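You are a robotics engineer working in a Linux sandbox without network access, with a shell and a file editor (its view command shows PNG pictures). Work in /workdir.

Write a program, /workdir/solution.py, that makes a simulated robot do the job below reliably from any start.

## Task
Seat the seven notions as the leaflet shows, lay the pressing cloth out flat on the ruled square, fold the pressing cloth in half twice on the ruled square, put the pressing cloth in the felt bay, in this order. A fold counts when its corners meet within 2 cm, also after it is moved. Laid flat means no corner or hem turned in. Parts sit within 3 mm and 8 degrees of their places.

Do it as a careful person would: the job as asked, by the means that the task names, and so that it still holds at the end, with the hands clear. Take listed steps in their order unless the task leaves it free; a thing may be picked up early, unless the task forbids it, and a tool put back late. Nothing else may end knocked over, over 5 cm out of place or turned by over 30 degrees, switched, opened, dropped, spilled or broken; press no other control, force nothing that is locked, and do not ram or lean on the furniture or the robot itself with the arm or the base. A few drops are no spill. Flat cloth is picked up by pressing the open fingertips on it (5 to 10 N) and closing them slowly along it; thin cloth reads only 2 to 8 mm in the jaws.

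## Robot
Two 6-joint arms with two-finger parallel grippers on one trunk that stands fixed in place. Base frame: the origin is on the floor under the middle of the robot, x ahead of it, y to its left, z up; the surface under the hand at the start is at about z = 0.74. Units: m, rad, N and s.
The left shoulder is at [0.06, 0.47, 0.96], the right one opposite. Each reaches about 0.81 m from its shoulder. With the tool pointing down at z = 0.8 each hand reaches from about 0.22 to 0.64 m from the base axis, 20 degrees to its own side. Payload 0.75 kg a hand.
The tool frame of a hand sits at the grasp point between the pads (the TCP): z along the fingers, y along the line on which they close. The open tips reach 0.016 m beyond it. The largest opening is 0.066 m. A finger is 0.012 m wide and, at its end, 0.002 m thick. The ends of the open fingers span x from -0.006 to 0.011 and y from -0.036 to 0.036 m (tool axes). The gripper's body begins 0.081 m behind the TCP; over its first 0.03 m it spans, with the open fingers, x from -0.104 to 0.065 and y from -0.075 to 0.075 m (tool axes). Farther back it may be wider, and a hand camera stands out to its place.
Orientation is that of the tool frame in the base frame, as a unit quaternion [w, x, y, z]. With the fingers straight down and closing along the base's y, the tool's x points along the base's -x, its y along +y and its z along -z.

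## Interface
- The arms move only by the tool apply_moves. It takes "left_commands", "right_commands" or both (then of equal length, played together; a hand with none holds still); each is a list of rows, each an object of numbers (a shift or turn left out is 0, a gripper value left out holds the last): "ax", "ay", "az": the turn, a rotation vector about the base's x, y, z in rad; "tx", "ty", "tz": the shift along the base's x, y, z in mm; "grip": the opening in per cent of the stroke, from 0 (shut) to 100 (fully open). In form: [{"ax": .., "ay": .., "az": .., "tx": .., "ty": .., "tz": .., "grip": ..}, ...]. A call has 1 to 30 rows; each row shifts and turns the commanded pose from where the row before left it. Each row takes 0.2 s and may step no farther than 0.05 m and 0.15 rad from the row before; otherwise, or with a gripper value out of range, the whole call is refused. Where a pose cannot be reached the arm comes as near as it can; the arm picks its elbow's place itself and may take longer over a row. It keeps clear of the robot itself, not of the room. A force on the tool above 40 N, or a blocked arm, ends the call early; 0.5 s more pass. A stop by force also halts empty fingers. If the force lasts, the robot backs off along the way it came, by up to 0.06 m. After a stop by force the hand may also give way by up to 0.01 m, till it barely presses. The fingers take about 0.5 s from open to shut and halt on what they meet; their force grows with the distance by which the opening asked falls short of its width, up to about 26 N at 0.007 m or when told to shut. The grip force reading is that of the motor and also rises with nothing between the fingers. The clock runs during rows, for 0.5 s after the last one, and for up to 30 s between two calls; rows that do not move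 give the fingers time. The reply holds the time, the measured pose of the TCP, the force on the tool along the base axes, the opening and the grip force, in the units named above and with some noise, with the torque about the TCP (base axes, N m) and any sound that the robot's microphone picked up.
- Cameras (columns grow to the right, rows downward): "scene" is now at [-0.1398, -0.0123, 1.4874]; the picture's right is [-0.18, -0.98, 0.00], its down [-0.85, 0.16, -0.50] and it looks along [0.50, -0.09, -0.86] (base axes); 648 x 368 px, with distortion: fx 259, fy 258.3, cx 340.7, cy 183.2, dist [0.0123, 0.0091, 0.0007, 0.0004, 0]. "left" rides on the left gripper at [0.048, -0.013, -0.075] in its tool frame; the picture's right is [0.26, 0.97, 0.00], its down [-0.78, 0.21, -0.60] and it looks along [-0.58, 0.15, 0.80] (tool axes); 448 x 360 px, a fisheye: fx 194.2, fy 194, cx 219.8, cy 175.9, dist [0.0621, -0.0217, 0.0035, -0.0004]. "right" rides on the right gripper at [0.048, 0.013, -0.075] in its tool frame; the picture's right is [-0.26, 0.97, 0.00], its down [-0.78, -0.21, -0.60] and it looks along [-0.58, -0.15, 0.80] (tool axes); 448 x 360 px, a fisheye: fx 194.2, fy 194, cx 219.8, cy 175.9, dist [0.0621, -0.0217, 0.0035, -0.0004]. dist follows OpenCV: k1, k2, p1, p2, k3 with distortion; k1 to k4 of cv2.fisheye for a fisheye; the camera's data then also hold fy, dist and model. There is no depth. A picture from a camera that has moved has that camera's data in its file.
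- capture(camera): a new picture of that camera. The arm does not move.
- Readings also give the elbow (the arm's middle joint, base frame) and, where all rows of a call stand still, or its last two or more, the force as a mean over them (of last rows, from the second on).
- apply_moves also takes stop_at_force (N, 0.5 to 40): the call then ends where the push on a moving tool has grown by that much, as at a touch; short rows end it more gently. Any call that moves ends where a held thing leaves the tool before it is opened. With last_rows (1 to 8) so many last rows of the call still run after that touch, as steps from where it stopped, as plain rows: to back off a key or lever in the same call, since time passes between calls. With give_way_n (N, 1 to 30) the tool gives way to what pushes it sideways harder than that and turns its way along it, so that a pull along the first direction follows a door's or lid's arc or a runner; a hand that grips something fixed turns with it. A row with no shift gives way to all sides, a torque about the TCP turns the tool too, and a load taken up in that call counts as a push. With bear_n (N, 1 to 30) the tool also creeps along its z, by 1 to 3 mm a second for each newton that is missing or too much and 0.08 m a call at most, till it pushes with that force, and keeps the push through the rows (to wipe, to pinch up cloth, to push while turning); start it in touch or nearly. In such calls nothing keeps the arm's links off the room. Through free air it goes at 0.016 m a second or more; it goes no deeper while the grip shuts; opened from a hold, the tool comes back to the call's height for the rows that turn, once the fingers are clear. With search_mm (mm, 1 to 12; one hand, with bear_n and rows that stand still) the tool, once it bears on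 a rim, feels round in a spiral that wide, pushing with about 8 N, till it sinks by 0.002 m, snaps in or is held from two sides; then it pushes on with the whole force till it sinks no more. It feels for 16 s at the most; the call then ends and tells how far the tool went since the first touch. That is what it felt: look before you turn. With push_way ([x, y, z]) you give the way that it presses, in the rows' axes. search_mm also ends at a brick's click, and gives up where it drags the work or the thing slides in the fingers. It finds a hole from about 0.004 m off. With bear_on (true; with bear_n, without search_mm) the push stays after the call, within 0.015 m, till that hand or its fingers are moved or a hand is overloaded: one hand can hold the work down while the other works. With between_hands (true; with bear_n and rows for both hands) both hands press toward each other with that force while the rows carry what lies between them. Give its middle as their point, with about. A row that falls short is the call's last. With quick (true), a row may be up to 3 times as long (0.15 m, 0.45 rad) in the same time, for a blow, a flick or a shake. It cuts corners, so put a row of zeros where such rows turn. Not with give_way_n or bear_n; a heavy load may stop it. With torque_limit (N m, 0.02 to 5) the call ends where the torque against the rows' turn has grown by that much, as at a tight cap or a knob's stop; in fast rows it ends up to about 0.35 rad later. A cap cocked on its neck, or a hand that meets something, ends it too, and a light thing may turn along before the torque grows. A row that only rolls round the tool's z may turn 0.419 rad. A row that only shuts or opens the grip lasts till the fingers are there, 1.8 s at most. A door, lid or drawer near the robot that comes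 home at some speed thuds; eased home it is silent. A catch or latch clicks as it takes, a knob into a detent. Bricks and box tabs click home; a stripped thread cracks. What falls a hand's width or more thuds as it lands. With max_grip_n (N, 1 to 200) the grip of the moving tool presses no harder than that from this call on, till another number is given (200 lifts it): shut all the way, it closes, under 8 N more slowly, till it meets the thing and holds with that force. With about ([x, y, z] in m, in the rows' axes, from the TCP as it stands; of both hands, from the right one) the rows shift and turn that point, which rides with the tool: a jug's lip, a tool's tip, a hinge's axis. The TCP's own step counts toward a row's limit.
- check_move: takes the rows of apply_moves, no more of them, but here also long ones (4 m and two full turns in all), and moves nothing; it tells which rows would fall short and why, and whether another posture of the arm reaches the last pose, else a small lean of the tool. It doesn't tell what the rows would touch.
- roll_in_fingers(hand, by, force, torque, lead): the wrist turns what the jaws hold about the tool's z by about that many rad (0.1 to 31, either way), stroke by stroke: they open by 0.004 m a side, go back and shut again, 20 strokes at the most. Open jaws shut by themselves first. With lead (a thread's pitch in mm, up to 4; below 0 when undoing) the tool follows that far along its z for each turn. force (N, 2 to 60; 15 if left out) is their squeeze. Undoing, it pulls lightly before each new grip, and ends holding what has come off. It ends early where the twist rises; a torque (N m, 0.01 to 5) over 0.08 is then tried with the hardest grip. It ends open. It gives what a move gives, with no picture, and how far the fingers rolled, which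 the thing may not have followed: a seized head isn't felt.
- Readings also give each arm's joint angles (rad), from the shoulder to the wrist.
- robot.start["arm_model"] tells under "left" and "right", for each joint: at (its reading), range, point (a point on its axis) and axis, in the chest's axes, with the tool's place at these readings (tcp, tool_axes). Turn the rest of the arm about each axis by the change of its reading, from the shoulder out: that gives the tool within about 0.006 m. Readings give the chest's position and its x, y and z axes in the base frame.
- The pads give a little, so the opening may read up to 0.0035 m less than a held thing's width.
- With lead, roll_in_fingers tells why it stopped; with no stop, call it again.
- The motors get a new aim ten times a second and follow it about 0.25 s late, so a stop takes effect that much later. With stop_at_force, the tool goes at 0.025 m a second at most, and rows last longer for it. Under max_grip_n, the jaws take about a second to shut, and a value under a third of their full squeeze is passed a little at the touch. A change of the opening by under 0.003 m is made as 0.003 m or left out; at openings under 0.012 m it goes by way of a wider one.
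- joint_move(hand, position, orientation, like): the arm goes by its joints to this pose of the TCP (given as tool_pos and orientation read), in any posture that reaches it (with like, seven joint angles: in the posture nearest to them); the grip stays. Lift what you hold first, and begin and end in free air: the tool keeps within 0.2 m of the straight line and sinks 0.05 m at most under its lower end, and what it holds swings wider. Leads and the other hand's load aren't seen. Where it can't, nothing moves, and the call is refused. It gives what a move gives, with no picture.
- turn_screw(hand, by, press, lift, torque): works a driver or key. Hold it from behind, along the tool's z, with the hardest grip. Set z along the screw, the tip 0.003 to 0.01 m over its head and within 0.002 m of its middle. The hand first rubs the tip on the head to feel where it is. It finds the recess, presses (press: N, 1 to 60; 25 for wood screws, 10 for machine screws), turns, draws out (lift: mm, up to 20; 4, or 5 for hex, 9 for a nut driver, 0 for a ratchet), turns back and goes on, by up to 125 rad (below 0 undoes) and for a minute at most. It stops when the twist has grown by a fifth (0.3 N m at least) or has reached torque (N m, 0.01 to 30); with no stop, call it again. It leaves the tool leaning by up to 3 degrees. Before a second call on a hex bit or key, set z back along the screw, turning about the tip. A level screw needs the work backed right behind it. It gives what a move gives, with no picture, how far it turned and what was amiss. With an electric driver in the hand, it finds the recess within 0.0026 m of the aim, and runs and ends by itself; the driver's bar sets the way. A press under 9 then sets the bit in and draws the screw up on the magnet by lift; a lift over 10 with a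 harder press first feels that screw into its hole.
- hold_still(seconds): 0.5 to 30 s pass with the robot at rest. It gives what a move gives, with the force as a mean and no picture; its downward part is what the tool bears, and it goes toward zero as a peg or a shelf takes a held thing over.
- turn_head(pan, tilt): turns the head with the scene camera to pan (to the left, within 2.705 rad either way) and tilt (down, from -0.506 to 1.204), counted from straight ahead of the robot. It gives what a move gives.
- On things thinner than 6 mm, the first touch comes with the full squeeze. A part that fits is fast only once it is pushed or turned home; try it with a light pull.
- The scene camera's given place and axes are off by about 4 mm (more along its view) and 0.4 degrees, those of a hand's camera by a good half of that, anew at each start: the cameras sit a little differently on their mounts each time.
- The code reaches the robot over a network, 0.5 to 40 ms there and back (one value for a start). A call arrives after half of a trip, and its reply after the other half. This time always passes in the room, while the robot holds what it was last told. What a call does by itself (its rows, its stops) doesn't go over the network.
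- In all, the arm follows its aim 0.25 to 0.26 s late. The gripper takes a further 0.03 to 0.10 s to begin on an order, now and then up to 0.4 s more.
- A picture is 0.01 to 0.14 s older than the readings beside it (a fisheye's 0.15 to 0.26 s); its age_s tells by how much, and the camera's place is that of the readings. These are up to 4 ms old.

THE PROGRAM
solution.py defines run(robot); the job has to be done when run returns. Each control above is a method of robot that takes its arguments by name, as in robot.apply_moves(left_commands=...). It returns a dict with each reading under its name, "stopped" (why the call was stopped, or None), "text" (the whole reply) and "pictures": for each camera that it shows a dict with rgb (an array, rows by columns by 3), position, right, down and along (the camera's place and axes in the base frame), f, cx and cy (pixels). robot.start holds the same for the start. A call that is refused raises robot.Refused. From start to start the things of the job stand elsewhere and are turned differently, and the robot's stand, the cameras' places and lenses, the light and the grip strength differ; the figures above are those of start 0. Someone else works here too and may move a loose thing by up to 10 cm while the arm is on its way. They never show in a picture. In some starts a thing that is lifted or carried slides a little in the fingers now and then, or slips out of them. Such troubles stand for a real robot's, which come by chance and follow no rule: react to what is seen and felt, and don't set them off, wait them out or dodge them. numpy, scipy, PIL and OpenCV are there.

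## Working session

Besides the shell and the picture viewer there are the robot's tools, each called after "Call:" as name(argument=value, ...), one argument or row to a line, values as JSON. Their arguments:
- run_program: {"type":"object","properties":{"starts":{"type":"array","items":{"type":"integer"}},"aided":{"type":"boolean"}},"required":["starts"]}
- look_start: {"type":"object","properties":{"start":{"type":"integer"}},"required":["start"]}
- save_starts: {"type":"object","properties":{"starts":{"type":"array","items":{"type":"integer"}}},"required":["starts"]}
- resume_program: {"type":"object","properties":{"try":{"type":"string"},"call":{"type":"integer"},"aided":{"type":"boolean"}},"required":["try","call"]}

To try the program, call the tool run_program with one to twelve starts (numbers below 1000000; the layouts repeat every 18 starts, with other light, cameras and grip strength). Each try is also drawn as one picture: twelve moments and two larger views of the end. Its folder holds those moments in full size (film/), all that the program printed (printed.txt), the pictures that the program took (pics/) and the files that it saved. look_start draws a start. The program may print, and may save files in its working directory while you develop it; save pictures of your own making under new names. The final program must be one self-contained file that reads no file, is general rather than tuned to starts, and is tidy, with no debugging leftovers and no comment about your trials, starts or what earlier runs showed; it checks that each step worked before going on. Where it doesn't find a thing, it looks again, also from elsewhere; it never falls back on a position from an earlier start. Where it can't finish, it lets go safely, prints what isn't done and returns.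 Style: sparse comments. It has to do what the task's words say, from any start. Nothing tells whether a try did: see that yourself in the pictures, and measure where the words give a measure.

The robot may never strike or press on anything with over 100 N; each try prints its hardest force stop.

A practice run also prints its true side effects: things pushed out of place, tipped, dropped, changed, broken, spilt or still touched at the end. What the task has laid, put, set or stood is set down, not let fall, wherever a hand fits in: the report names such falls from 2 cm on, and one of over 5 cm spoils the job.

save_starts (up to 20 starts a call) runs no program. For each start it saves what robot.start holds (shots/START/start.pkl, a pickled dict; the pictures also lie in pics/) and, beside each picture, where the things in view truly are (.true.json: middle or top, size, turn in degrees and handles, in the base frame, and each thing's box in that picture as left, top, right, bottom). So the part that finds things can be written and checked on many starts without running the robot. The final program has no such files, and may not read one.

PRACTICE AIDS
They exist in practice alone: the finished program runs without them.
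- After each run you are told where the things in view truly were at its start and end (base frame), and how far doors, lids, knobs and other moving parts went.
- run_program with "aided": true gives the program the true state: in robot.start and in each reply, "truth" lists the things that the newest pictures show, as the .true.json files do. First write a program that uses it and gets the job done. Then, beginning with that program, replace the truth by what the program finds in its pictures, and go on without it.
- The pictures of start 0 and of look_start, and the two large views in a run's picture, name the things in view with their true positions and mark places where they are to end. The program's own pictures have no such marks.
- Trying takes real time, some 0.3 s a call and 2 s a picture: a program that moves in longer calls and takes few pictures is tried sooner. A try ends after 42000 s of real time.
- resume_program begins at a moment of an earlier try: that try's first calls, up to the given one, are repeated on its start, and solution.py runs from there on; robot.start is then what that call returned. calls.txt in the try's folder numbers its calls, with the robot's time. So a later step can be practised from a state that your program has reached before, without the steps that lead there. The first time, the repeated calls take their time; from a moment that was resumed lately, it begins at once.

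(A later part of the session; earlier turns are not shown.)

```bash
cd /workdir; for f in common.py devhook.py x.sh p.sh build.py v2.sh v3.sh v4.sh zs.py hw.py; do echo "#### $f"; cat $f; done; ls runs | tail -5; ls runs/109*
```

```text
#### common.py
import sys
_scene=Rig.scene; _lom=look_on_mat
def _tag(): 
    f=sys._getframe(2)
    return f.f_code.co_name+'<'+f.f_back.f_code.co_name
def _s(rig):
    v=_scene(rig); keep('scene '+_tag(),v); return v
Rig.scene=_s
def look_on_mat(rig,arm):
    v=_lom(rig,arm); keep(arm.name[0].upper()+' '+_tag(),v,sure=v.sure); return v
def DEV(tag,cams=''):
    keep(tag,_scene(RIG)); t=SPY.truth.get('pressing cloth')
    for a in RIG.arms:
        if a.name[0] in cams: keep(a.name[0].upper()+' '+tag,RIG.look(a))
    if t: print(SPY.n,tag,(1e3*(np.array(t['own_corners'])-SPY.truth['ruled square']['top'])).round().astype(int).tolist(),t['lies_open'],t['top_z'],[a.width for a in RIG.arms])
def resume(robot):
    rig=Rig(robot); restore(rig,STATE); _scene(rig)
    return rig,rig.left,rig.right
def begin(robot):
    rig=Rig(robot); L,R=rig.arms
    rig.park(L,R); calibrate_scene(rig); calibrate_arm(rig,R); rig.park(R); calibrate_arm(rig,L); mark(rig,'calibrated')
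    return rig,L,R
def run(robot): devrun(robot,body)
_pinch=pinch; PICS=False
def pinch(rig,poses,*a,**k):
    r=_pinch(rig,poses,*a,**k)
    for arm,pose in poses.items():
        y,l=yaw_and_lean(pose.R)
        print(SPY.n,'pinch',arm.name,(1e3*rig.mat.local(pose([0,0,TIP]))).round(),'yaw',round(np.degrees(y)),'lean',round(np.degrees(length(l))),'drift',(1e3*(arm.pose.p-pose.p)).round(),'w',arm.width,r)
        if PICS: keep(arm.name[0].upper()+' pinched',rig.look(arm))
    return r
def tip_pose(arm,p,yaw=None,margin=0.0):
    lean=arm.lean_to_reach(p+UP*TIP,REACH-margin)
    R=tool_axes(arm.outward(p) if yaw is None else yaw,lean)
    return Pose(p-R@[0.001,0,TIP]+UP*0.005*np.sin(length(lean)),R)
def put(rig,arm,pose,load,width=0.0):
    rig.move({arm:[arm.pose.shifted(UP*np.clip(0.82-arm.pose.p[2],0,1)),pose.shifted(UP*0.06),pose.shifted(UP*0.025)]},0.03,{arm:width})
    rig.settle({arm:pose.shifted(UP*0.025)},0.002,3)
    rig.play({arm:[pose.shifted(UP*z) for z in (0.018,0.01,0.004,0.001,0,0)]},loads=np.array([0,0,0,0,0.5,1])*load)
def closeup(rig,arm,p,tag):
    pose=arm.over(at_height(p,0.82)-0.02*heading(arm.outward(p)))
    rig.go(arm,[arm.pose.shifted(UP*np.clip(0.82-arm.pose.p[2],0,1)),pose],width=OPENING,within=0.01); v=look_on_mat(rig,arm); LOG[-1]['tag']=tag; LOG[-1]['spot']=p
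    t=SPY.truth['pressing cloth']; C=(1e3*(np.array(t['own_corners'])-SPY.truth['ruled square']['top'])).round().astype(int)
    print(SPY.n,tag,C[np.argmin(length(C-1e3*rig.mat.local(p)))].tolist(),t['lies_open'])
def wipe(rig,arm,a,b,load,width=0.0,yaw=None):
    put(rig,arm,tip_pose(arm,a,yaw),load,width)
    n=int(length(b-a)/0.006)
    ok=rig.play({arm:[tip_pose(arm,p,yaw) for p in np.linspace(a,b,n)]},loads=load)
    rig.move({arm:arm.pose.shifted(UP*0.05)},0.02)
def flick(rig,arm,a,out,yaw,load=4):
    put(rig,arm,tip_pose(arm,a,yaw),load,0.014)
    w=np.linspace(0.014,0.066,12)
    rig.play({arm:[tip_pose(arm,a+out*(x-0.014)/2,yaw) for x in w]},{arm:w},loads=load)
    rig.move({arm:arm.pose.shifted(UP*0.05)},0.02)
def own(rig,i=None):
    C=np.array(SPY.truth['pressing cloth']['own_corners'])-SPY.truth['ruled square']['top']+rig.mat.p
    return C if i is None else C[i]
def sides(rig):
    C=own(rig); return (1e3*length((C-np.roll(C,-1,0))[:,:2])).round().tolist()
WATCH=set()
def watch(name,cams=''):
    f=globals()[name]
    def g(*a,**k):
        r=f(*a,**k); DEV('mid '+name,cams)
        print('      tips',[(1e3*RIG.mat.local(tip_of(x))).round().astype(int).tolist() for x in RIG.arms]); return r
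    globals()[name]=g
_tip=ClothMap.tip
def loud_tips():
    def t(s,c,w):
        r=_tip(s,c,w)
        if s.view.fisheye: print('   tip',None if r is None else (1e3*s.mat.local(r)[:2]).round().tolist(),s.view.sure)
        return r
    ClothMap.tip=t
def gaps(rig):
    C=own(rig); print('gaps',{f'{i}{j}':(round(1e3*length((C[i]-C[j])[:2])),round(1e3*length(C[i]-C[j]))) for i,j in itertools.combinations(range(4),2) if length(C[i]-C[j])<0.12})
def mm(p): return (1e3*RIG.mat.local(p)).round().astype(int).tolist()
def loud_loads():
    f=Rig.play
    def g(s,paths,grips=None,loads=0.0,**k):
        r=f(s,paths,grips,loads,**k)
        if np.any(loads):
            print('   load',[(a.name[0],mm(P[0]([0,0,TIP])),mm(P[-1]([0,0,TIP])),(1e3*(tip_of(a)-P[-1]([0,0,TIP]))).round(1).tolist(),a.force.tolist()) for a,P in paths.items()])
        return r
    Rig.play=g
def watchm(cls,name,cams=''):
    f=getattr(cls,name)
    def g(*a,**k):
        r=f(*a,**k); DEV('mid '+name,cams)
        print('      tips',[mm(tip_of(x)) for x in RIG.arms],r); return r
    setattr(cls,name,g)
_sq=ClothMap.square_corner
def loud_square():
    def t(s,*a):
        r=_sq(s,*a)
        if s.view.fisheye: print('   square',mm(a[0].p)[:2],None if r is None else (mm(r.p)[:2],mm(r.tip)[:2]),s.view.sure)
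        return r
    ClothMap.square_corner=t
def loud_crease(rig,c,tag):
    print('  ',tag,[mm(p)[:2] for p in c.ends.values()],[(int(np.degrees(yaw_and_lean(p.R)[0])),int(np.degrees(length(yaw_and_lean(p.R)[1])))) for p in c.poses.values()])
    hover(rig,c.poses); [look_on_mat(rig,a) for a in rig.arms]
    c.take(); DEV('shut'); c.hang(); DEV('hanging'); keep('held',rig.look(rig.right)); c.lay(); rig.park(*rig.arms); DEV('laid'); gaps(rig); mark(rig,tag)
def brief(tag):
    v=_scene(RIG); keep(tag,v); C=(1e3*(np.array(SPY.truth['pressing cloth']['own_corners'])-SPY.truth['ruled square']['top'])).round().astype(int)
    print(SPY.n,tag,C.tolist(),'top z',round(1e3*(SPY.truth['pressing cloth']['top_z']-TABLE)),[round(1e3*a.width,1) for a in RIG.arms])
def side_look(rig,p,tag='held side'):
    R=rig.right; Rr=tool_axes(np.pi/2,[0,0.55]); pose=Pose(at_height(p,TABLE+0.02)-[0,0.03,0]-Rr@[0,0,TIP],Rr)
    rig.go(R,[R.pose.shifted(UP*np.clip(0.84-R.pose.p[2],0,1)),pose.shifted(UP*0.06),pose],width=OPENING,within=0.01); keep(tag,rig.look(R))
#### devhook.py
import pickle, traceback, time
np.set_printoptions(precision=4,suppress=True,linewidth=170)
LOG=[]; RIG=None
_init=Rig.__init__
def _spy_init(s,r):
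    global RIG
    _init(s,r); RIG=s
Rig.__init__=_spy_init
class Spy:
    def __init__(s,r): s.r=r; s.start=r.start; s.Refused=r.Refused; s.n=0; s.truth={}; s.note(r.start); s.clock=0
    def note(s,rep):
        for t in rep.get('truth',None) or []: s.truth[t['name']]=t
    def __getattr__(s,k):
        f=getattr(s.r,k)
        def g(**kw):
            rep=f(**kw); s.n+=1; s.note(rep); s.clock=rep.get('clock',s.clock)
            if k!='check_move' and (rep['stopped'] or 'out of reach' in rep['text']):
                print('   [call',s.n,'stop]',rep['stopped'],[l[:150] for l in rep['text'].split('\n') if 'out of reach' in l])
            if 'sound' in rep['text'] or 'heard' in rep['text']: print('   [call',s.n,']',[l[:150] for l in rep['text'].split('\n') if 'sound' in l or 'heard' in l])
            return rep
        return g
def keep(tag,view,**extra):
    v=copy.copy(view); d=dict(tag=tag,scale=0.85,mat=None if RIG is None or RIG.mat is None else (RIG.mat.p,RIG.mat.R),call=SPY.n,jpg=cv2.imencode('.png',np.clip(v.rgb*0.85,0,255).round().astype(np.uint8))[1].tobytes(),p=v.pose.p,R=v.pose.R,focal=v.focal,centre=v.centre,dist=v.dist,fisheye=v.fisheye,truth=copy.deepcopy(SPY.truth),**extra)
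    if hasattr(v,'mount'): d['mount']=(v.mount.p,v.mount.R); d['opening']=v.opening
    LOG.append(d)
def state(rig):
    return dict(mat=(rig.mat.p.tolist(),rig.mat.R.tolist()),fix=(rig.scene_fix.p.tolist(),rig.scene_fix.R.tolist()),gains={k:v.tolist() for k,v in rig.gains.items()},arms=[(a.errors.tolist(),a.doubt.tolist(),a.mount_error.tolist()) for a in rig.arms])
def restore(rig,s):
    rig.mat=Pose(*s['mat']); rig.scene_fix=Pose(*s['fix']); rig.gains.update({k:np.array(v) for k,v in s.get('gains',{}).items()})
    for a,(e,d,m) in zip(rig.arms,s['arms']): a.errors=np.array(e); a.doubt=np.array(d); a.mount_error=np.array(m); a.pose=a.true(a.q)
STATES={}
def mark(rig,tag):
    STATES[SPY.n]=state(rig); print('== call',SPY.n,'t',SPY.clock,tag)
BRIEF=[]
def devrun(robot,body):
    global SPY
    import io, contextlib
    SPY=Spy(robot); out=io.StringIO()
    with contextlib.redirect_stdout(out):
        try: body(SPY)
        except Failed as e: print(traceback.format_exc()[-1500:]); BRIEF.append('FAILED '+str(e))
        except Exception: print(traceback.format_exc()[-2500:]); BRIEF.append(traceback.format_exc()[-700:])
    pickle.dump((LOG,STATES),open('log.pkl','wb')); open('log.txt','w').write(out.getvalue())
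    print('\n'.join(BRIEF) if BRIEF else out.getvalue())
#### x.sh
#!/bin/bash
cd /workdir; cat common.py $1 > e.py; python3 build.py e.py $2
#### p.sh
#!/bin/bash
# p.sh eN.py RUN 'params'
cd /workdir; (echo "$3"; cat $1) > ep.py; ./x.sh ep.py $2
#### build.py
import sys, glob, pickle
src="\n\n".join(open(f).read() for f in sorted(glob.glob('/workdir/src/*.py')))
if len(sys.argv)>1:
    src+="\n\n"+open('/workdir/devhook.py').read()+"\n\n"
    if len(sys.argv)>2:
        S=pickle.load(open(glob.glob(f'/workdir/runs/{sys.argv[2]}*/log.pkl')[0],'rb'))[1]
        src+="STATE="+repr(S[max(S)])+"\n"
    src+=open(sys.argv[1]).read()
open('/workdir/solution.py','w').write(src)
compile(src,'solution','exec')
#### v2.sh
#!/bin/bash
# v2.sh RUN scene-slice hand-tags
cd /workdir; python3 zs.py $1 ${2:-:} 5; cp view/a.png view/b.png; python3 hw.py $1 ${3:-held}; python3 - <<'P'
import cv2, numpy as np
a,b=cv2.imread('/workdir/view/a.png'),cv2.imread('/workdir/view/b.png')
b=cv2.resize(b,None,fx=0.63,fy=0.63,interpolation=cv2.INTER_AREA); w=max(a.shape[1],b.shape[1])
cv2.imwrite('/workdir/view/a.png',np.vstack([cv2.copyMakeBorder(x,0,0,0,w-x.shape[1],0) for x in (b,a)]))
P
#### v3.sh
#!/bin/bash
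# v2.sh RUN scene-slice hand-tags
cd /workdir; python3 zs.py $1 ${2:-:} 5; cp view/a.png view/b.png; python3 hf.py $1 ${3:-held}; python3 - <<'P'
import cv2, numpy as np
a,b=cv2.imread('/workdir/view/a.png'),cv2.imread('/workdir/view/b.png')
b=cv2.resize(b,None,fx=0.63,fy=0.63,interpolation=cv2.INTER_AREA); w=max(a.shape[1],b.shape[1])
cv2.imwrite('/workdir/view/a.png',np.vstack([cv2.copyMakeBorder(x,0,0,0,w-x.shape[1],0) for x in (b,a)]))
P
#### v4.sh
#!/bin/bash
# v2.sh RUN scene-slice hand-tags
cd /workdir; python3 zs.py $1 ${2:-:} 5; cp view/a.png view/b.png; python3 hz.py $1 ${3:-held}; python3 - <<'P'
import cv2, numpy as np
a,b=cv2.imread('/workdir/view/a.png'),cv2.imread('/workdir/view/b.png')
b=cv2.resize(b,None,fx=0.63,fy=0.63,interpolation=cv2.INTER_AREA); w=max(a.shape[1],b.shape[1])
cv2.imwrite('/workdir/view/a.png',np.vstack([cv2.copyMakeBorder(x,0,0,0,w-x.shape[1],0) for x in (b,a)]))
P
#### zs.py
from dev import *
# zoomed scene views: zs.py RUNS [slice] [cols]
V=[v for r in sys.argv[1].split(',') for v in views(r) if not v.fisheye and not v.tag.startswith('scene')]
if len(sys.argv)>2: V=eval('V['+sys.argv[2]+']')
ims=[]
for v in V:
    t=v.truth['pressing cloth']; off=v.mat.p-v.truth['ruled square']['top']
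    uv=v.project(np.array(t['own_corners'])+off); c=((uv.max(0)+uv.min(0))/2).astype(int); r=int(max(60,np.ptp(uv,axis=0).max()/2+15))
    o=np.maximum(c-r,0); S=460/(2*r); im=big(v.rgb[o[1]:o[1]+2*r,o[0]:o[0]+2*r],S)
    dots(im,uv-o,S,r=2.5)
    ims.append(label(im,f'{v.call} {v.tag} {t["lies_open"]}'))
show('a',montage(ims,int(sys.argv[3]) if len(sys.argv)>3 else 4,1.0))
#### hw.py
from dev import *
V=[v for r in sys.argv[1].split(',') for v in views(r) if v.fisheye and v.tag.startswith(tuple(sys.argv[2].split(',')))]
if len(sys.argv)>3: V=eval('V['+sys.argv[3]+']')
show('a',montage([label(big(upright(v)[120:,90:370],1.3),f'{v.call} {v.tag}') for v in V],4,1.0))
105_start3
106_start3
107_start3
108_start3
109_start3
calls.txt
film
film.png
log.pkl
log.txt
pics
printed.txt
solution.py
```

```bash
cd /workdir; cat dev.py; cat src/e_tray_sight.py | head -60; grep -n "^def \|^class " src/f_notions.py src/f_notion_sight.py; sed -n '/^def tray_solids/,/^def /p;/^def look_at_tray/,/^def /p;/^def find_tray/,/^def /p;/^def seat_notions/,$p' src/f_notions.py; cat e49.py
```

```text
import glob, pickle, json, sys
def source(parts=None):
    return "\n\n".join(open(f).read() for f in sorted(glob.glob('/workdir/src/*.py')) if parts is None or f.split('/')[-1][0] in parts)
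exec(compile(source(),'merged','exec'))
open('/workdir/view/merged.py','w').write(source())
from mont import montage
np.set_printoptions(precision=4,suppress=True,linewidth=170)
def loadpic(f):
    p=json.load(open(f[:-4]+'.json')); p['rgb']=cv2.imread(f)[:,:,::-1].copy(); return p
def show(f,rgb): cv2.imwrite('/workdir/view/'+f+'.png',np.ascontiguousarray(np.clip(rgb,0,255).astype(np.uint8)[:,:,::-1]))
def truth(s):
    t={}
    for c in ['scene','left','right']:
        for th in json.load(open(f'/workdir/shots/{s}/pics/000_{c}.true.json'))['things']: t[th['name']]=th
    return t
def shot(s): return pickle.load(open(f'/workdir/shots/{s}/start.pkl','rb'))
def qR(q): return Rotation.from_quat([q[1],q[2],q[3],q[0]]).as_matrix()
def big(rgb,S): return cv2.resize(np.clip(rgb,0,255).astype(np.uint8),None,fx=S,fy=S,interpolation=cv2.INTER_CUBIC)
def dots(im,uv,S,col=(255,0,0),r=1):
    for u in np.reshape(uv,(-1,2)):
        if np.all(abs(u)<5000): cv2.circle(im,tuple((((u+0.5)*S-0.5)*16).astype(int)),int(r*16),col,-1,cv2.LINE_AA,4)
def views(run):
    L,S=pickle.load(open((glob.glob(f'/workdir/runs/{run}/log.pkl')+glob.glob(f'/workdir/runs/{run}*/log.pkl'))[0],'rb')); out=[]
    for d in L:
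        v=View.__new__(View); v.opening=OPENING; v.rgb=cv2.imdecode(np.frombuffer(d['jpg'],np.uint8),1).astype(np.float32)/d.get('scale',1); v.pose=Pose(d['p'],d['R'])
        for k in d:
            if k not in ('p','R','jpg'): setattr(v,k,d[k])
        if 'mount' in d: v.mount=Pose(*d['mount'])
        v.mat=Pose(*d['mat']) if d.get('mat') else Pose(*S[max(S)]['mat']) if S else None
        out.append(v)
    return out
def topview(v,xs,ys,cell,z=TABLE): return Plan(xs,ys,cell,z).draw(v)[::-1,::-1].copy()
def label(im,t):
    im=np.ascontiguousarray(np.clip(im,0,255).astype(np.uint8)); cv2.putText(im,str(t),(3,14),0,0.45,(255,255,0),1); return im
def upright(v): return v.rgb[::-1,::-1] if v.fisheye else v.rgb
def zoom(v,c,half=0.04,n=240):
    z=unit(c-v.pose.p); x=unit(np.cross(z,UP)); y=np.cross(z,x)
    g=np.linspace(-half,half,n); pts=c+g[None,:,None]*x+g[:,None,None]*y
    return np.clip(cv2.remap(v.rgb,v.project(pts).astype(np.float32),None,cv2.INTER_CUBIC),0,255).astype(np.uint8), pts
def tpos(v,n,key='centre'): return np.array(v.truth[n][key])+v.mat.p-v.truth['ruled square']['top']
NAMES=['blue cotton reel','red cotton reel','black cotton reel','tailors thimble','round tape measure','little pincushion','chalk pen']
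BOARD = 0.008


class Turned:
    """A round shape, given by pairs of radius and height in mm."""

    def __init__(self, *profile, dark=False):
        self.dark, (self.radius, self.height) = dark, np.max(profile, 0) / 1e3
        self.points = np.concatenate([circle([0, 0, z], r, 48)[0] for r, z in profile]) / 1e3

    def outline(self, pose, eye, spacing=0.003):
        """Points and directions along its silhouette, which has the shape on its right."""
        points = pose(self.points)
        axis = unit(points.mean(0) - eye)
        across = unit(np.cross(axis, [0.6, 0.8, 0.1]))
        flat = (points - eye) @ np.c_[across, np.cross(axis, across)] * (length(points.mean(0) - eye) / ((points - eye) @ axis))[:, None]
        loop = cv2.convexHull((1e3 * flat).astype(np.float32), returnPoints=False)[:, 0]
        loop = np.r_[loop, loop[0]]
        marks = np.r_[0, np.cumsum(length(np.diff(flat[loop], axis=0)))]
        count = max(12, int(marks[-1] / spacing))
        places = np.interp((np.arange(count) + 0.5) / count * marks[-1], marks, np.arange(len(marks)))
        a, b = points[loop[places.astype(int)]], points[loop[places.astype(int) + 1]]
        return a + (b - a) * (places % 1)[:, None], unit(b - a)


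def in_clear(view, hidden=()):
    """The pixels that show neither the fingers nor these sets of points."""
    rows, columns = np.indices(view.rgb.shape[:2])
    clear = (np.hypot(columns - view.centre[0], rows - view.centre[1]) < (218 if view.fisheye else np.inf)).astype(np.uint8)
    hidden = list(hidden)
    if view.fisheye:
        hand = view.pose * view.mount.inverse()
        for side in (1, -1):
            slices = hand(finger_points(view.opening, side)).reshape(-1, 9, 3)
            hidden += list(np.concatenate([slices[:-1], slices[1:]], 1))
    for points in hidden:
        cv2.fillConvexPoly(clear, cv2.convexHull(view.project(points).round().astype(np.int32)), 0)
    return cv2.erode(clear, disc(2), borderValue=0).astype(np.float32)


def edges(view, clear, dark):
    """The response to steps in colour; at the points marked dark, only to those that are darker on the right."""
    image = np.log(view.rgb + 15)

    def response(uv):
        steps = rise(sample(image, uv))
        steps = np.where(np.reshape(dark, (-1, 1)), -steps[..., :2].mean(-1), length(steps))
        return steps * (sample(clear, uv[:, uv.shape[1] // 2]) > 0.5)[:, None]

    return response


def fit_outline(view, curve, pivot, response, spread, spans, least):
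    """The twist about the pivot that brings points with directions along them onto edges."""
    points, along = curve
    ends = np.stack([points, points + 1e-4 * along]) - pivot.p
    spread = np.array(spread)
    free = np.flatnonzero(spread)

    def moved(x):
src/f_notions.py:11:def tray_solids(tray, notions):
src/f_notions.py:23:def loose(notions):
src/f_notions.py:27:def obstacles(rig, notions, but):
src/f_notions.py:32:def clear_look(rig, arm):
src/f_notions.py:38:def rise_to(arm, z):
src/f_notions.py:42:def lookouts(rig, arm, near=None):
src/f_notions.py:51:def floor_plan(rig):
src/f_notions.py:59:def identify(notions, views, plan):
src/f_notions.py:80:def find_notions(rig, notions, near=None):
src/f_notions.py:91:def spot(notion, view, within=0.02):
src/f_notions.py:102:def holding(hold, foot, yaw):
src/f_notions.py:107:def ways(arm, hold, foot, width, solids):
src/f_notions.py:118:def plan_pick(arm, notion, goal, solids, twist=None):
src/f_notions.py:133:def holds(arm, notion):
src/f_notions.py:137:def check_hold(arm, notion, view):
src/f_notions.py:155:def approach(rig, arm, notion, choose):
src/f_notions.py:183:def pick_up(rig, arm, notion, choose):
src/f_notions.py:204:def carry(rig, arm, notion, goal, solids):
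src/f_notions.py:214:def release(rig, arm, notion):
src/f_notions.py:220:def relay_place(rig, solids):
src/f_notions.py:227:def stand_at_relay(rig, arm, notion, solids):
src/f_notions.py:243:def hand_over(rig, arm, notion, notions):
src/f_notions.py:250:def look_at_tray(rig, notions, held=None):
src/f_notions.py:267:def find_tray(rig, notions):
src/f_notions.py:272:def off_seat(rig, notion, notions):
src/f_notions.py:281:def line_up(rig, notion, notions, yaw, aim):
src/f_notions.py:295:def insert(rig, notion, notions, yaw):
src/f_notions.py:319:def sits_home(rig, notion, notions):
src/f_notions.py:331:def plan_seating(rig, notion, solids):
src/f_notions.py:337:def seat_notion(rig, notion, notions):
src/f_notions.py:361:def seat_notions(rig):
src/f_notion_sight.py:1:def darkness(r, g, b):
src/f_notion_sight.py:5:def glint(r, g, b):
src/f_notion_sight.py:9:def yellow(r, g, b):
src/f_notion_sight.py:13:def teal(r, g, b):
src/f_notion_sight.py:17:def rose(r, g, b):
src/f_notion_sight.py:21:class Notion:
src/f_notion_sight.py:74:class Pincushion(Notion):
src/f_notion_sight.py:88:def thread_colour(views, foot):
src/f_notion_sight.py:102:def tab_bearing(view, pose):
src/f_notion_sight.py:113:def the_notions():
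src/f_notion_sight.py:129:def sightings(notion, views, plan, count=5):
def tray_solids(tray, notions):
    """The tray's walls and the things that stand on its board."""
    x, y = BAY_SIZE / 2
    walls = [([-x - 0.007, -y - 0.007], [-x, y + 0.007]), ([x, -y - 0.007], [x + 0.007, y + 0.007]),
             ([-x, -y - 0.007], [x, -y]), ([-x, y], [x, y + 0.007])]
    solids = [Solid(tray, BAY + np.r_[low, -BOARD], BAY + np.r_[high, 0.028]) for low, high in walls]
    for notion in notions:
        empty = (notion.radius + 0.005 if notion.ringed else 0.006, notion.entry)
        solids.append(post(tray(notion.seat), *((notion.radius + 0.003, notion.height) if notion.seated else empty)))
    return solids


def loose(notions):
def look_at_tray(rig, notions, held=None):
    """The view of the right camera with the tray's pose in it, which also checks what the hand holds."""
    view = clear_look(rig, rig.right)
    if held and not check_hold(rig.right, held, view):
        return view, None
    hidden = [held.pose(held.points)] if held else []
    hidden += [notion.pose(notion.points) for notion in notions if notion.seated]
    tray = see_tray(view, rig.tray, hidden)
    if tray is not None:
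        rig.tray = flat_pose(0, 0, bearing(tray.R[:, 0]), TABLE + BOARD)
        rig.tray.p[:2] = (tray([-0.12, 0, 0]) - rig.tray([-0.12, 0, 0]))[:2]
        for notion in notions:
            if notion.seated:
                notion.pose = rig.tray * Pose(notion.seat, np.eye(3))
    return view, tray


def find_tray(rig, notions):
def find_tray(rig, notions):
    if not any(look_at_tray(rig, notions)[1] for _ in lookouts(rig, rig.right)):
        raise Failed("the fitting tray was not found")


def off_seat(rig, notion, notions):
def seat_notions(rig):
    notions = the_notions()
    find_tray(rig, notions)
    for notion in notions:
        near, relayed = None, False
        for _ in range(10):
            if notion.pose is None:
                find_notions(rig, notions, near)
            if notion.pose is None:
                break
            notion.tab = None
            arm = rig.right if length(rig.right.lean_to_reach(notion.pose.p + UP * 0.03)) == 0 else rig.left
            if relayed or (arm is rig.right and notion.cue is not yellow and plan_seating(rig, notion, obstacles(rig, notions, notion))):
                arm, relayed = rig.right, False
                if seat_notion(rig, notion, notions):
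                    break
            else:
                relayed = hand_over(rig, arm, notion, notions)
            if not relayed and notion.hold is not None and holds(arm, notion):
                relayed = stand_at_relay(rig, arm, notion, obstacles(rig, notions, notion))
            if not relayed:
                near, notion.pose = arm.pose.p, None
            if arm is rig.right and not relayed:
                find_tray(rig, notions)
        if not notion.seated:
            raise Failed(f"the {notion.name} could not be seated")
    return notions
def where(n):
    t=SPY.truth[[k for k in SPY.truth if k.endswith(n.name) or k==n.name.replace(' ',' cotton ')][0]]
    return np.array(t['centre'])-SPY.truth['ruled square']['top']+RIG.mat.p-UP*n.height/2,t
_ch=check_hold
def check_hold(arm,n,view):
    r=_ch(arm,n,view); LOG[-1].update(tag='hand '+n.name,name=n.name,hold=(n.hold.p,n.hold.R))
    if not r or n.fitted.share<0.7 or where(n)[1]['tilt']>4: print(SPY.n,'hold',arm.name[0],r,arm.width,(1e3*n.hold.p).round(1),round(n.fitted.share,2) if r else '',(1e3*(n.pose.p-where(n)[0])).round(1),where(n)[1]['tilt'])
    return r
_spot=spot
def spot(n,v,*a):
    r=_spot(n,v,*a); LOG[-1].update(tag='spot '+n.name); e=1e3*((n.pose.p if r is None else r.p)-where(n)[0])
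    if r is None or length(e[:2])>2.5: print(SPY.n,'spot',n.name,r is not None,e.round(1),where(n)[1]['tilt'])
    return r
_fn=find_notions
def find_notions(rig,N,near=None):
    k=SPY.n; _fn(rig,N,near); print(SPY.n,'found',SPY.n-k,[(n.name[:5],None if n.pose is None else int(1e3*length(n.pose.p-where(n)[0]))) for n in N if not n.seated])
SUM=[]
def loud(name):
    f=globals()[name]
    def g(rig,*a):
        r=f(rig,*a); n=[x for x in a if isinstance(x,Notion)][0]
        if name=='seat_notion': LOG[-1]['tag']='seated '+n.name
        if not r or name=='seat_notion':
            p,t=where(n); s=f"{SPY.n} {name} {n.name} {r} {(1e3*(p-rig.tray(n.seat))).round(1)} tilt {t['tilt']} yaw {t['yaw']}"; print(s); SUM.append(f"{SPY.n}{name[0]}:{n.name[:3]}{'' if r else ' FAIL'}"+(f" {length(1e3*(p-rig.tray(n.seat))):.0f}mm t{t['tilt']}" if r else '')+(f" y{t['yaw']:.0f}" if 'tape' in n.name else '')); STATES[SPY.n]=state(rig)
        return r
    globals()[name]=g
loud('seat_notion'); loud('hand_over')
def body(robot):
    rig,L,R=begin(robot) if 'STATE' not in globals() else resume(robot)
    try: seat_notions(rig); rig.park(L,R); mark(rig,'seated')
    finally: BRIEF.append(' | '.join(SUM))
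```

View /workdir/start0/pics/000_scene.png

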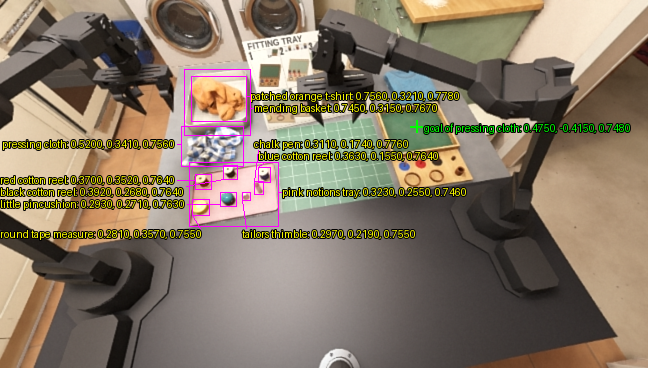

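```bash
cd /workdir; cp -r src bak_src_109; python3 - <<'P'
import re
s=open('src/g_cloth.py').read()
old=s[s.index("def lay_out(rig, way):"):s.index("def draw_along")]
new='''def lay_out(rig, way):
    """Lets the cloth hang from both hands and lays it down trailing, away from the robot if way is 1."""
    inward, start = np.pi / 2 + way * np.pi / 4, -0.19 if way > 0 else -0.16
    x = np.clip(rig.mat.local((rig.left.pose.p + rig.right.pose.p) / 2)[0], -0.1, 0.05)
    if not carry_hem(rig, [(x, 0.12, inward, 0.12), (x, 0.315, inward), (way * start, 0.31, inward)]):
        return False
    rig.pause(1.0)
    path = [(start, 0.295), (-0.1, 0.268), (-0.03, 0.225), (0.04, 0.15), (0.1, 0.06), (0.135, 0.01)]
    return carry_hem(rig, [(way * x, z, inward) for x, z in path], 0.014)


'''
open('src/g_cloth.py','w').write(s.replace(old,new))
P
cat > e62.py <<'P'
def body(robot):
    rig,L,R=begin(robot) if 'STATE' not in globals() else resume(robot)
    cloth=bring_onto_mat(rig,[-0.025,-0.02],0.025); mark(rig,'slid'); DEV('slid')
    for k in range(3):
        C=cloth.corners(); print([(c.blue,round(float(c.misfit),2),(1e3*rig.mat.local(c.p)[:2]).round().tolist()) for c in C])
        a,b,shift=choose_pair(rig,C); print(shift)
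        if not length(shift): break
        shift_cloth(rig,rig.mat.local(cloth.plan.points[cloth.mask])[:,:2],shift[:2]*1.3); cloth=survey(rig)
    ok=take_two_corners(rig,a,b); print('took',ok); mark(rig,'took'); DEV('took')
    way=1 if np.cross(b.p - a.p, a.inward + b.inward)[2] < 0 else -1
    if ok: lay_out(rig,way)
    rig.let_go(rig.arms,0.03); rig.park(L,R); DEV('laid'); print(sides(rig)); mark(rig,'laid')
    BRIEF.append(f"{SPY.n} ok {ok} way {way} shifts {k} open {SPY.truth['pressing cloth']['lies_open']} {[mm(p) for p in own(rig)]}")
P
./x.sh e62.py
```

```text
(no output)
```

Call:
run_program(
  starts=[0,1,2,5,7,11],
  aided=true,
)

```text
start 0: the program ran to its end; ended at 166 s after 83 calls; force stops 0; side effects: none; picture: runs/110_start0/film.png
truly, at the start (base frame, m): blue cotton reel middle [0.363, 0.155, 0.764], turned 179.0 degrees; red cotton reel middle [0.37, 0.352, 0.764], turned -89.0 degrees; black cotton reel middle [0.392, 0.268, 0.764], turned 78.0 degrees; tailors thimble middle [0.297, 0.219, 0.755], turned 163.0 degrees; round tape measure middle [0.281, 0.357, 0.755], turned 74.0 degrees; little pincushion middle [0.293, 0.271, 0.763], turned -150.0 degrees; chalk pen middle [0.311, 0.174, 0.776], turned 47.0 degrees; pressing cloth middle [0.52, 0.341, 0.756], its own corners [[0.473, 0.446, 0.741], [0.46, 0.3, 0.74], [0.578, 0.287, 0.741], [0.589, 0.436, 0.741]], 30% lying open; ruled square top [0.4, -0.08, 0.74], turned -90.0 degrees; felt bay top [0.475, -0.415, 0.748], turned -90.0 degrees; pink notions tray middle [0.323, 0.255, 0.746], turned -89.0 degrees; patched orange t-shirt middle [0.756, 0.321, 0.778], its own corners (two of the hem, then the upper outer ends) [[0.786, 0.298, 0.745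], [0.728, 0.309, 0.745], [0.661, 0.288, 0.745], [0.806, 0.364, 0.745]], the middle of its top edge [0.721, 0.325, 0.804], 17% lying open; mending basket middle [0.745, 0.315, 0.767], turned -90.0 degrees
truly, at the end (base frame, m): blue cotton reel middle [0.363, 0.155, 0.764], turned 179.0 degrees; red cotton reel middle [0.37, 0.352, 0.764], turned -89.0 degrees; black cotton reel middle [0.392, 0.268, 0.764], turned 78.0 degrees; tailors thimble middle [0.297, 0.219, 0.755], turned 163.0 degrees; round tape measure middle [0.281, 0.357, 0.755], turned 74.0 degrees; little pincushion middle [0.293, 0.271, 0.763], turned -150.0 degrees; chalk pen middle [0.311, 0.174, 0.776], turned 47.0 degrees; pressing cloth middle [0.421, -0.085, 0.745], its own corners [[0.549, 0.056, 0.752], [0.312, 0.056, 0.762], [0.317, -0.219, 0.741], [0.554, -0.203, 0.741]], 83% lying open; ruled square top [0.4, -0.08, 0.74], turned -90.0 degrees; felt bay top [0.475, -0.415, 0.748], turned -90.0 degrees; wooden fitting tray middle [0.41, -0.415, 0.758], turned -90.0 degrees; pink notions tray middle [0.323, 0.255, 0.746], turned -89.0 degrees; folded blue t-shirt middle [0.705, -0.47, 0.771], turned -89.0 degrees
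83 ok True way 1 shifts 0 open 0.83 [[149, 136, 12], [-88, 136, 22], [-83, -139, 1], [154, -123, 1]]

start 1: the program ran to its end; ended at 162 s after 84 calls; force stops 0; side effects: none; picture: runs/110_start1/film.png
truly, at the start (base frame, m): blue cotton reel middle [0.292, 0.122, 0.764], turned 109.0 degrees; red cotton reel middle [0.392, 0.318, 0.764], turned -97.0 degrees; black cotton reel middle [0.354, 0.274, 0.764], turned 96.0 degrees; tailors thimble middle [0.338, 0.137, 0.755], turned -102.0 degrees; round tape measure middle [0.301, 0.314, 0.755], turned -97.0 degrees; little pincushion middle [0.29, 0.23, 0.763], turned -97.0 degrees; chalk pen middle [0.244, 0.203, 0.776], turned -31.0 degrees; pressing cloth middle [0.52, 0.291, 0.756], its own corners [[0.473, 0.396, 0.741], [0.46, 0.25, 0.74], [0.578, 0.237, 0.741], [0.589, 0.386, 0.741]], 30% lying open; ruled square top [0.4, -0.13, 0.74], turned -90.0 degrees; felt bay top [0.475, -0.465, 0.748], turned -90.0 degrees; pink notions tray middle [0.33, 0.23, 0.746], turned -97.0 degrees; leaflet middle [0.694, -0.098, 0.873], turned -96.0 degrees; patched orange t-shirt middle [0.756, 0.271, 0.778], its own corners (two of the hem, then the upper outer ends) [[0.786, 0.248, 0.745], [0.728, 0.259, 0.745], [0.661, 0.238, 0.745], [0.806, 0.314, 0.745]], the middle of its top edge [0.721, 0.275, 0.804], 17% lying open; mending basket middle [0.745, 0.265, 0.767], turned -90.0 degrees
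truly, at the end (base frame, m): blue cotton reel middle [0.292, 0.122, 0.764], turned 109.0 degrees; red cotton reel middle [0.392, 0.318, 0.764], turned -97.0 degrees; black cotton reel middle [0.354, 0.274, 0.764], turned 96.0 degrees; tailors thimble middle [0.338, 0.137, 0.755], turned -102.0 degrees; round tape measure middle [0.301, 0.314, 0.755], turned -97.0 degrees; little pincushion middle [0.29, 0.23, 0.763], turned -97.0 degrees; chalk pen middle [0.244, 0.203, 0.776], turned -31.0 degrees; pressing cloth middle [0.414, -0.131, 0.746], its own corners [[0.55, 0.009, 0.754], [0.307, 0.013, 0.762], [0.275, -0.27, 0.741], [0.541, -0.267, 0.744]], 83% lying open; ruled square top [0.4, -0.13, 0.74], turned -90.0 degrees; felt bay top [0.475, -0.465, 0.748], turned -90.0 degrees; wooden fitting tray middle [0.41, -0.465, 0.758], turned -90.0 degrees; pink notions tray middle [0.33, 0.23, 0.746], turned -97.0 degrees; folded blue t-shirt middle [0.705, -0.52, 0.771], turned -89.0 degrees
84 ok True way 1 shifts 0 open 0.83 [[150, 139, 14], [-93, 143, 22], [-125, -140, 1], [141, -137, 4]]

start 2: the program ran to its end; ended at 176 s after 90 calls; force stops 0; side effects: none; picture: runs/110_start2/film.png
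truly, at the start (base frame, m): blue cotton reel middle [0.504, 0.128, 0.76], turned -159.0 degrees; red cotton reel middle [0.417, 0.139, 0.764], turned 53.0 degrees; black cotton reel middle [0.287, 0.176, 0.764], turned 87.0 degrees; tailors thimble middle [0.336, 0.159, 0.755], turned -97.0 degrees; round tape measure middle [0.391, 0.29, 0.755], turned 160.0 degrees; little pincushion middle [0.298, 0.286, 0.763], turned 33.0 degrees; chalk pen middle [0.301, 0.13, 0.776], turned -168.0 degrees; pressing cloth middle [0.57, 0.291, 0.756], its own corners [[0.523, 0.396, 0.741], [0.51, 0.25, 0.74], [0.628, 0.237, 0.741], [0.639, 0.386, 0.741]], 30% lying open; ruled square top [0.45, -0.13, 0.74], turned -90.0 degrees; felt bay top [0.525, -0.465, 0.748], turned -90.0 degrees; pink notions tray middle [0.362, 0.234, 0.746], turned -92.0 degrees
truly, at the end (base frame, m): blue cotton reel middle [0.481, 0.089, 0.76], turned 124.0 degrees; red cotton reel middle [0.417, 0.139, 0.764], turned 53.0 degrees; black cotton reel middle [0.287, 0.176, 0.764], turned 87.0 degrees; tailors thimble middle [0.336, 0.159, 0.755], turned -97.0 degrees; round tape measure middle [0.391, 0.29, 0.755], turned 160.0 degrees; little pincushion middle [0.298, 0.286, 0.763], turned 33.0 degrees; chalk pen middle [0.301, 0.13, 0.776], turned -168.0 degrees; pressing cloth middle [0.457, -0.138, 0.745], its own corners [[0.603, 0.008, 0.757], [0.347, -0.027, 0.741], [0.324, -0.289, 0.741], [0.587, -0.27, 0.741]], 86% lying open; ruled square top [0.45, -0.13, 0.74], turned -90.0 degrees; felt bay top [0.525, -0.465, 0.748], turned -90.0 degrees; wooden fitting tray middle [0.46, -0.465, 0.758], turned -90.0 degrees; pink notions tray middle [0.362, 0.234, 0.746], turned -92.0 degrees
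90 ok True way 1 shifts 0 open 0.86 [[153, 138, 17], [-103, 103, 1], [-126, -159, 1], [137, -140, 1]]

start 5: the program ran to its end; ended at 165 s after 83 calls; force stops 0; side effects: none; picture: runs/110_start5/film.png
truly, at the start (base frame, m): blue cotton reel middle [0.321, 0.177, 0.764], turned 115.0 degrees; red cotton reel middle [0.451, 0.204, 0.76], turned -140.0 degrees; black cotton reel middle [0.346, 0.337, 0.764], turned -41.0 degrees; tailors thimble middle [0.394, 0.249, 0.755], turned -153.0 degrees; round tape measure middle [0.272, 0.31, 0.755], turned -87.0 degrees; little pincushion middle [0.252, 0.217, 0.763], turned -31.0 degrees; chalk pen middle [0.322, 0.259, 0.776], turned -27.0 degrees; pressing cloth middle [0.52, 0.341, 0.756], its own corners [[0.473, 0.446, 0.741], [0.46, 0.3, 0.74], [0.578, 0.287, 0.741], [0.589, 0.436, 0.741]], 30% lying open; ruled square top [0.4, -0.08, 0.74], turned -90.0 degrees; felt bay top [0.475, -0.415, 0.748], turned -90.0 degrees; pink notions tray middle [0.316, 0.232, 0.746], turned -87.0 degrees
truly, at the end (base frame, m): blue cotton reel middle [0.321, 0.177, 0.764], turned 115.0 degrees; red cotton reel middle [0.441, 0.189, 0.76], turned -174.0 degrees; black cotton reel middle [0.346, 0.337, 0.764], turned -41.0 degrees; tailors thimble middle [0.394, 0.249, 0.755], turned -153.0 degrees; round tape measure middle [0.272, 0.31, 0.755], turned -87.0 degrees; little pincushion middle [0.252, 0.217, 0.763], turned -31.0 degrees; chalk pen middle [0.322, 0.259, 0.776], turned -27.0 degrees; pressing cloth middle [0.404, -0.087, 0.743], its own corners [[0.551, 0.06, 0.743], [0.28, 0.036, 0.741], [0.309, -0.221, 0.741], [0.545, -0.216, 0.741]], 90% lying open; ruled square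 top [0.4, -0.08, 0.74], turned -90.0 degrees; felt bay top [0.475, -0.415, 0.748], turned -90.0 degrees; wooden fitting tray middle [0.41, -0.415, 0.758], turned -90.0 degrees; pink notions tray middle [0.316, 0.232, 0.746], turned -87.0 degrees
83 ok True way 1 shifts 0 open 0.9 [[152, 139, 3], [-120, 116, 1], [-92, -141, 1], [144, -137, 1]]

start 7: the program ran to its end; ended at 167 s after 82 calls; force stops 0; side effects: none; picture: runs/110_start7/film.png
truly, at the start (base frame, m): blue cotton reel middle [0.395, 0.175, 0.764], turned -127.0 degrees; red cotton reel middle [0.454, 0.154, 0.76], turned 123.0 degrees; black cotton reel middle [0.283, 0.157, 0.764], turned -37.0 degrees; tailors thimble middle [0.269, 0.211, 0.755], turned -139.0 degrees; round tape measure middle [0.269, 0.373, 0.755], turned -46.0 degrees; little pincushion middle [0.379, 0.358, 0.763], turned 43.0 degrees; chalk pen middle [0.339, 0.217, 0.776], turned 13.0 degrees; pressing cloth middle [0.519, 0.341, 0.756], its own corners [[0.473, 0.446, 0.741], [0.46, 0.3, 0.74], [0.577, 0.287, 0.741], [0.589, 0.436, 0.741]], 30% lying open; ruled square top [0.4, -0.08, 0.74], turned -90.0 degrees; felt bay top [0.475, -0.415, 0.748], turned -90.0 degrees; pink notions tray middle [0.325, 0.265, 0.746], turned -90.0 degrees; patched orange t-shirt middle [0.756, 0.321, 0.778], its own corners (two of the hem, then the upper outer ends) [[0.786, 0.298, 0.745], [0.728, 0.309, 0.745], [0.661, 0.289, 0.745], [0.806, 0.364, 0.745]], the middle of its top edge [0.721, 0.325, 0.804], 17% lying open; leaflet middle [0.746, -0.087, 0.873], turned -104.0 degrees; mending basket middle [0.745, 0.315, 0.767], turned -90.0 degrees; wooden fitting tray middle [0.41, -0.415, 0.758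], turned -90.0 degrees
truly, at the end (base frame, m): blue cotton reel middle [0.395, 0.175, 0.764], turned -127.0 degrees; red cotton reel middle [0.436, 0.129, 0.76], turned 77.0 degrees; black cotton reel middle [0.283, 0.157, 0.764], turned -37.0 degrees; tailors thimble middle [0.269, 0.211, 0.755], turned -139.0 degrees; round tape measure middle [0.269, 0.373, 0.755], turned -46.0 degrees; little pincushion middle [0.379, 0.358, 0.763], turned 43.0 degrees; chalk pen middle [0.339, 0.217, 0.776], turned 13.0 degrees; pressing cloth middle [0.429, -0.083, 0.745], its own corners [[0.566, 0.048, 0.744], [0.318, 0.034, 0.741], [0.29, -0.227, 0.741], [0.549, -0.223, 0.741]], 84% lying open; ruled square top [0.4, -0.08, 0.74], turned -90.0 degrees; felt bay top [0.475, -0.415, 0.748], turned -90.0 degrees; wooden fitting tray middle [0.41, -0.415, 0.758], turned -90.0 degrees; pink notions tray middle [0.325, 0.265, 0.746], turned -90.0 degrees
82 ok True way 1 shifts 0 open 0.84 [[166, 128, 4], [-82, 114, 1], [-110, -147, 1], [149, -143, 1]]

start 11: the program ran to its end; ended at 182 s after 93 calls; force stops 0; side effects: none; picture: runs/110_start11/film.png
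truly, at the start (base frame, m): blue cotton reel middle [0.467, 0.17, 0.764], turned -87.0 degrees; red cotton reel middle [0.444, 0.344, 0.764], turned 172.0 degrees; black cotton reel middle [0.424, 0.225, 0.764], turned -81.0 degrees; tailors thimble middle [0.491, 0.253, 0.755], turned -68.0 degrees; round tape measure middle [0.346, 0.37, 0.755], turned 33.0 degrees; little pincushion middle [0.398, 0.175, 0.763], turned 92.0 degrees; chalk pen middle [0.521, 0.198, 0.772], turned 148.0 degrees; pressing cloth middle [0.62, 0.341, 0.756], its own corners [[0.573, 0.446, 0.741], [0.56, 0.3, 0.74], [0.678, 0.287, 0.741], [0.689, 0.436, 0.741]], 30% lying open; ruled square top [0.5, -0.08, 0.74], turned -90.0 degrees; felt bay top [0.575, -0.415, 0.748], turned -90.0 degrees; pink notions tray middle [0.412, 0.264, 0.746], turned -87.0 degrees
truly, at the end (base frame, m): blue cotton reel middle [0.467, 0.17, 0.764], turned -87.0 degrees; red cotton reel middle [0.444, 0.344, 0.764], turned 172.0 degrees; black cotton reel middle [0.424, 0.225, 0.764], turned -81.0 degrees; tailors thimble middle [0.491, 0.253, 0.755], turned -68.0 degrees; round tape measure middle [0.346, 0.37, 0.755], turned 33.0 degrees; little pincushion middle [0.398, 0.175, 0.763], turned 92.0 degrees; chalk pen middle [0.519, 0.195, 0.772], turned 144.0 degrees; pressing cloth middle [0.516, -0.093, 0.746], its own corners [[0.65, 0.052, 0.741], [0.387, 0.034, 0.744], [0.426, -0.234, 0.741], [0.644, -0.209, 0.741]], 81% lying open; ruled square top [0.5, -0.08, 0.74], turned -90.0 degrees; felt bay top [0.575, -0.415, 0.748], turned -90.0 degrees; wooden fitting tray middle [0.51, -0.415, 0.758], turned -90.0 degrees; pink notions tray middle [0.412, 0.264, 0.746], turned -87.0 degrees
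93 ok True way 1 shifts 0 open 0.81 [[150, 132, 1], [-113, 114, 4], [-74, -154, 1], [144, -129, 1]]
```

```bash
cd /workdir; python3 zs.py 110_start0,110_start1,110_start2,110_start5,110_start7,110_start11 2::3 3
```

```text
(no output)
```

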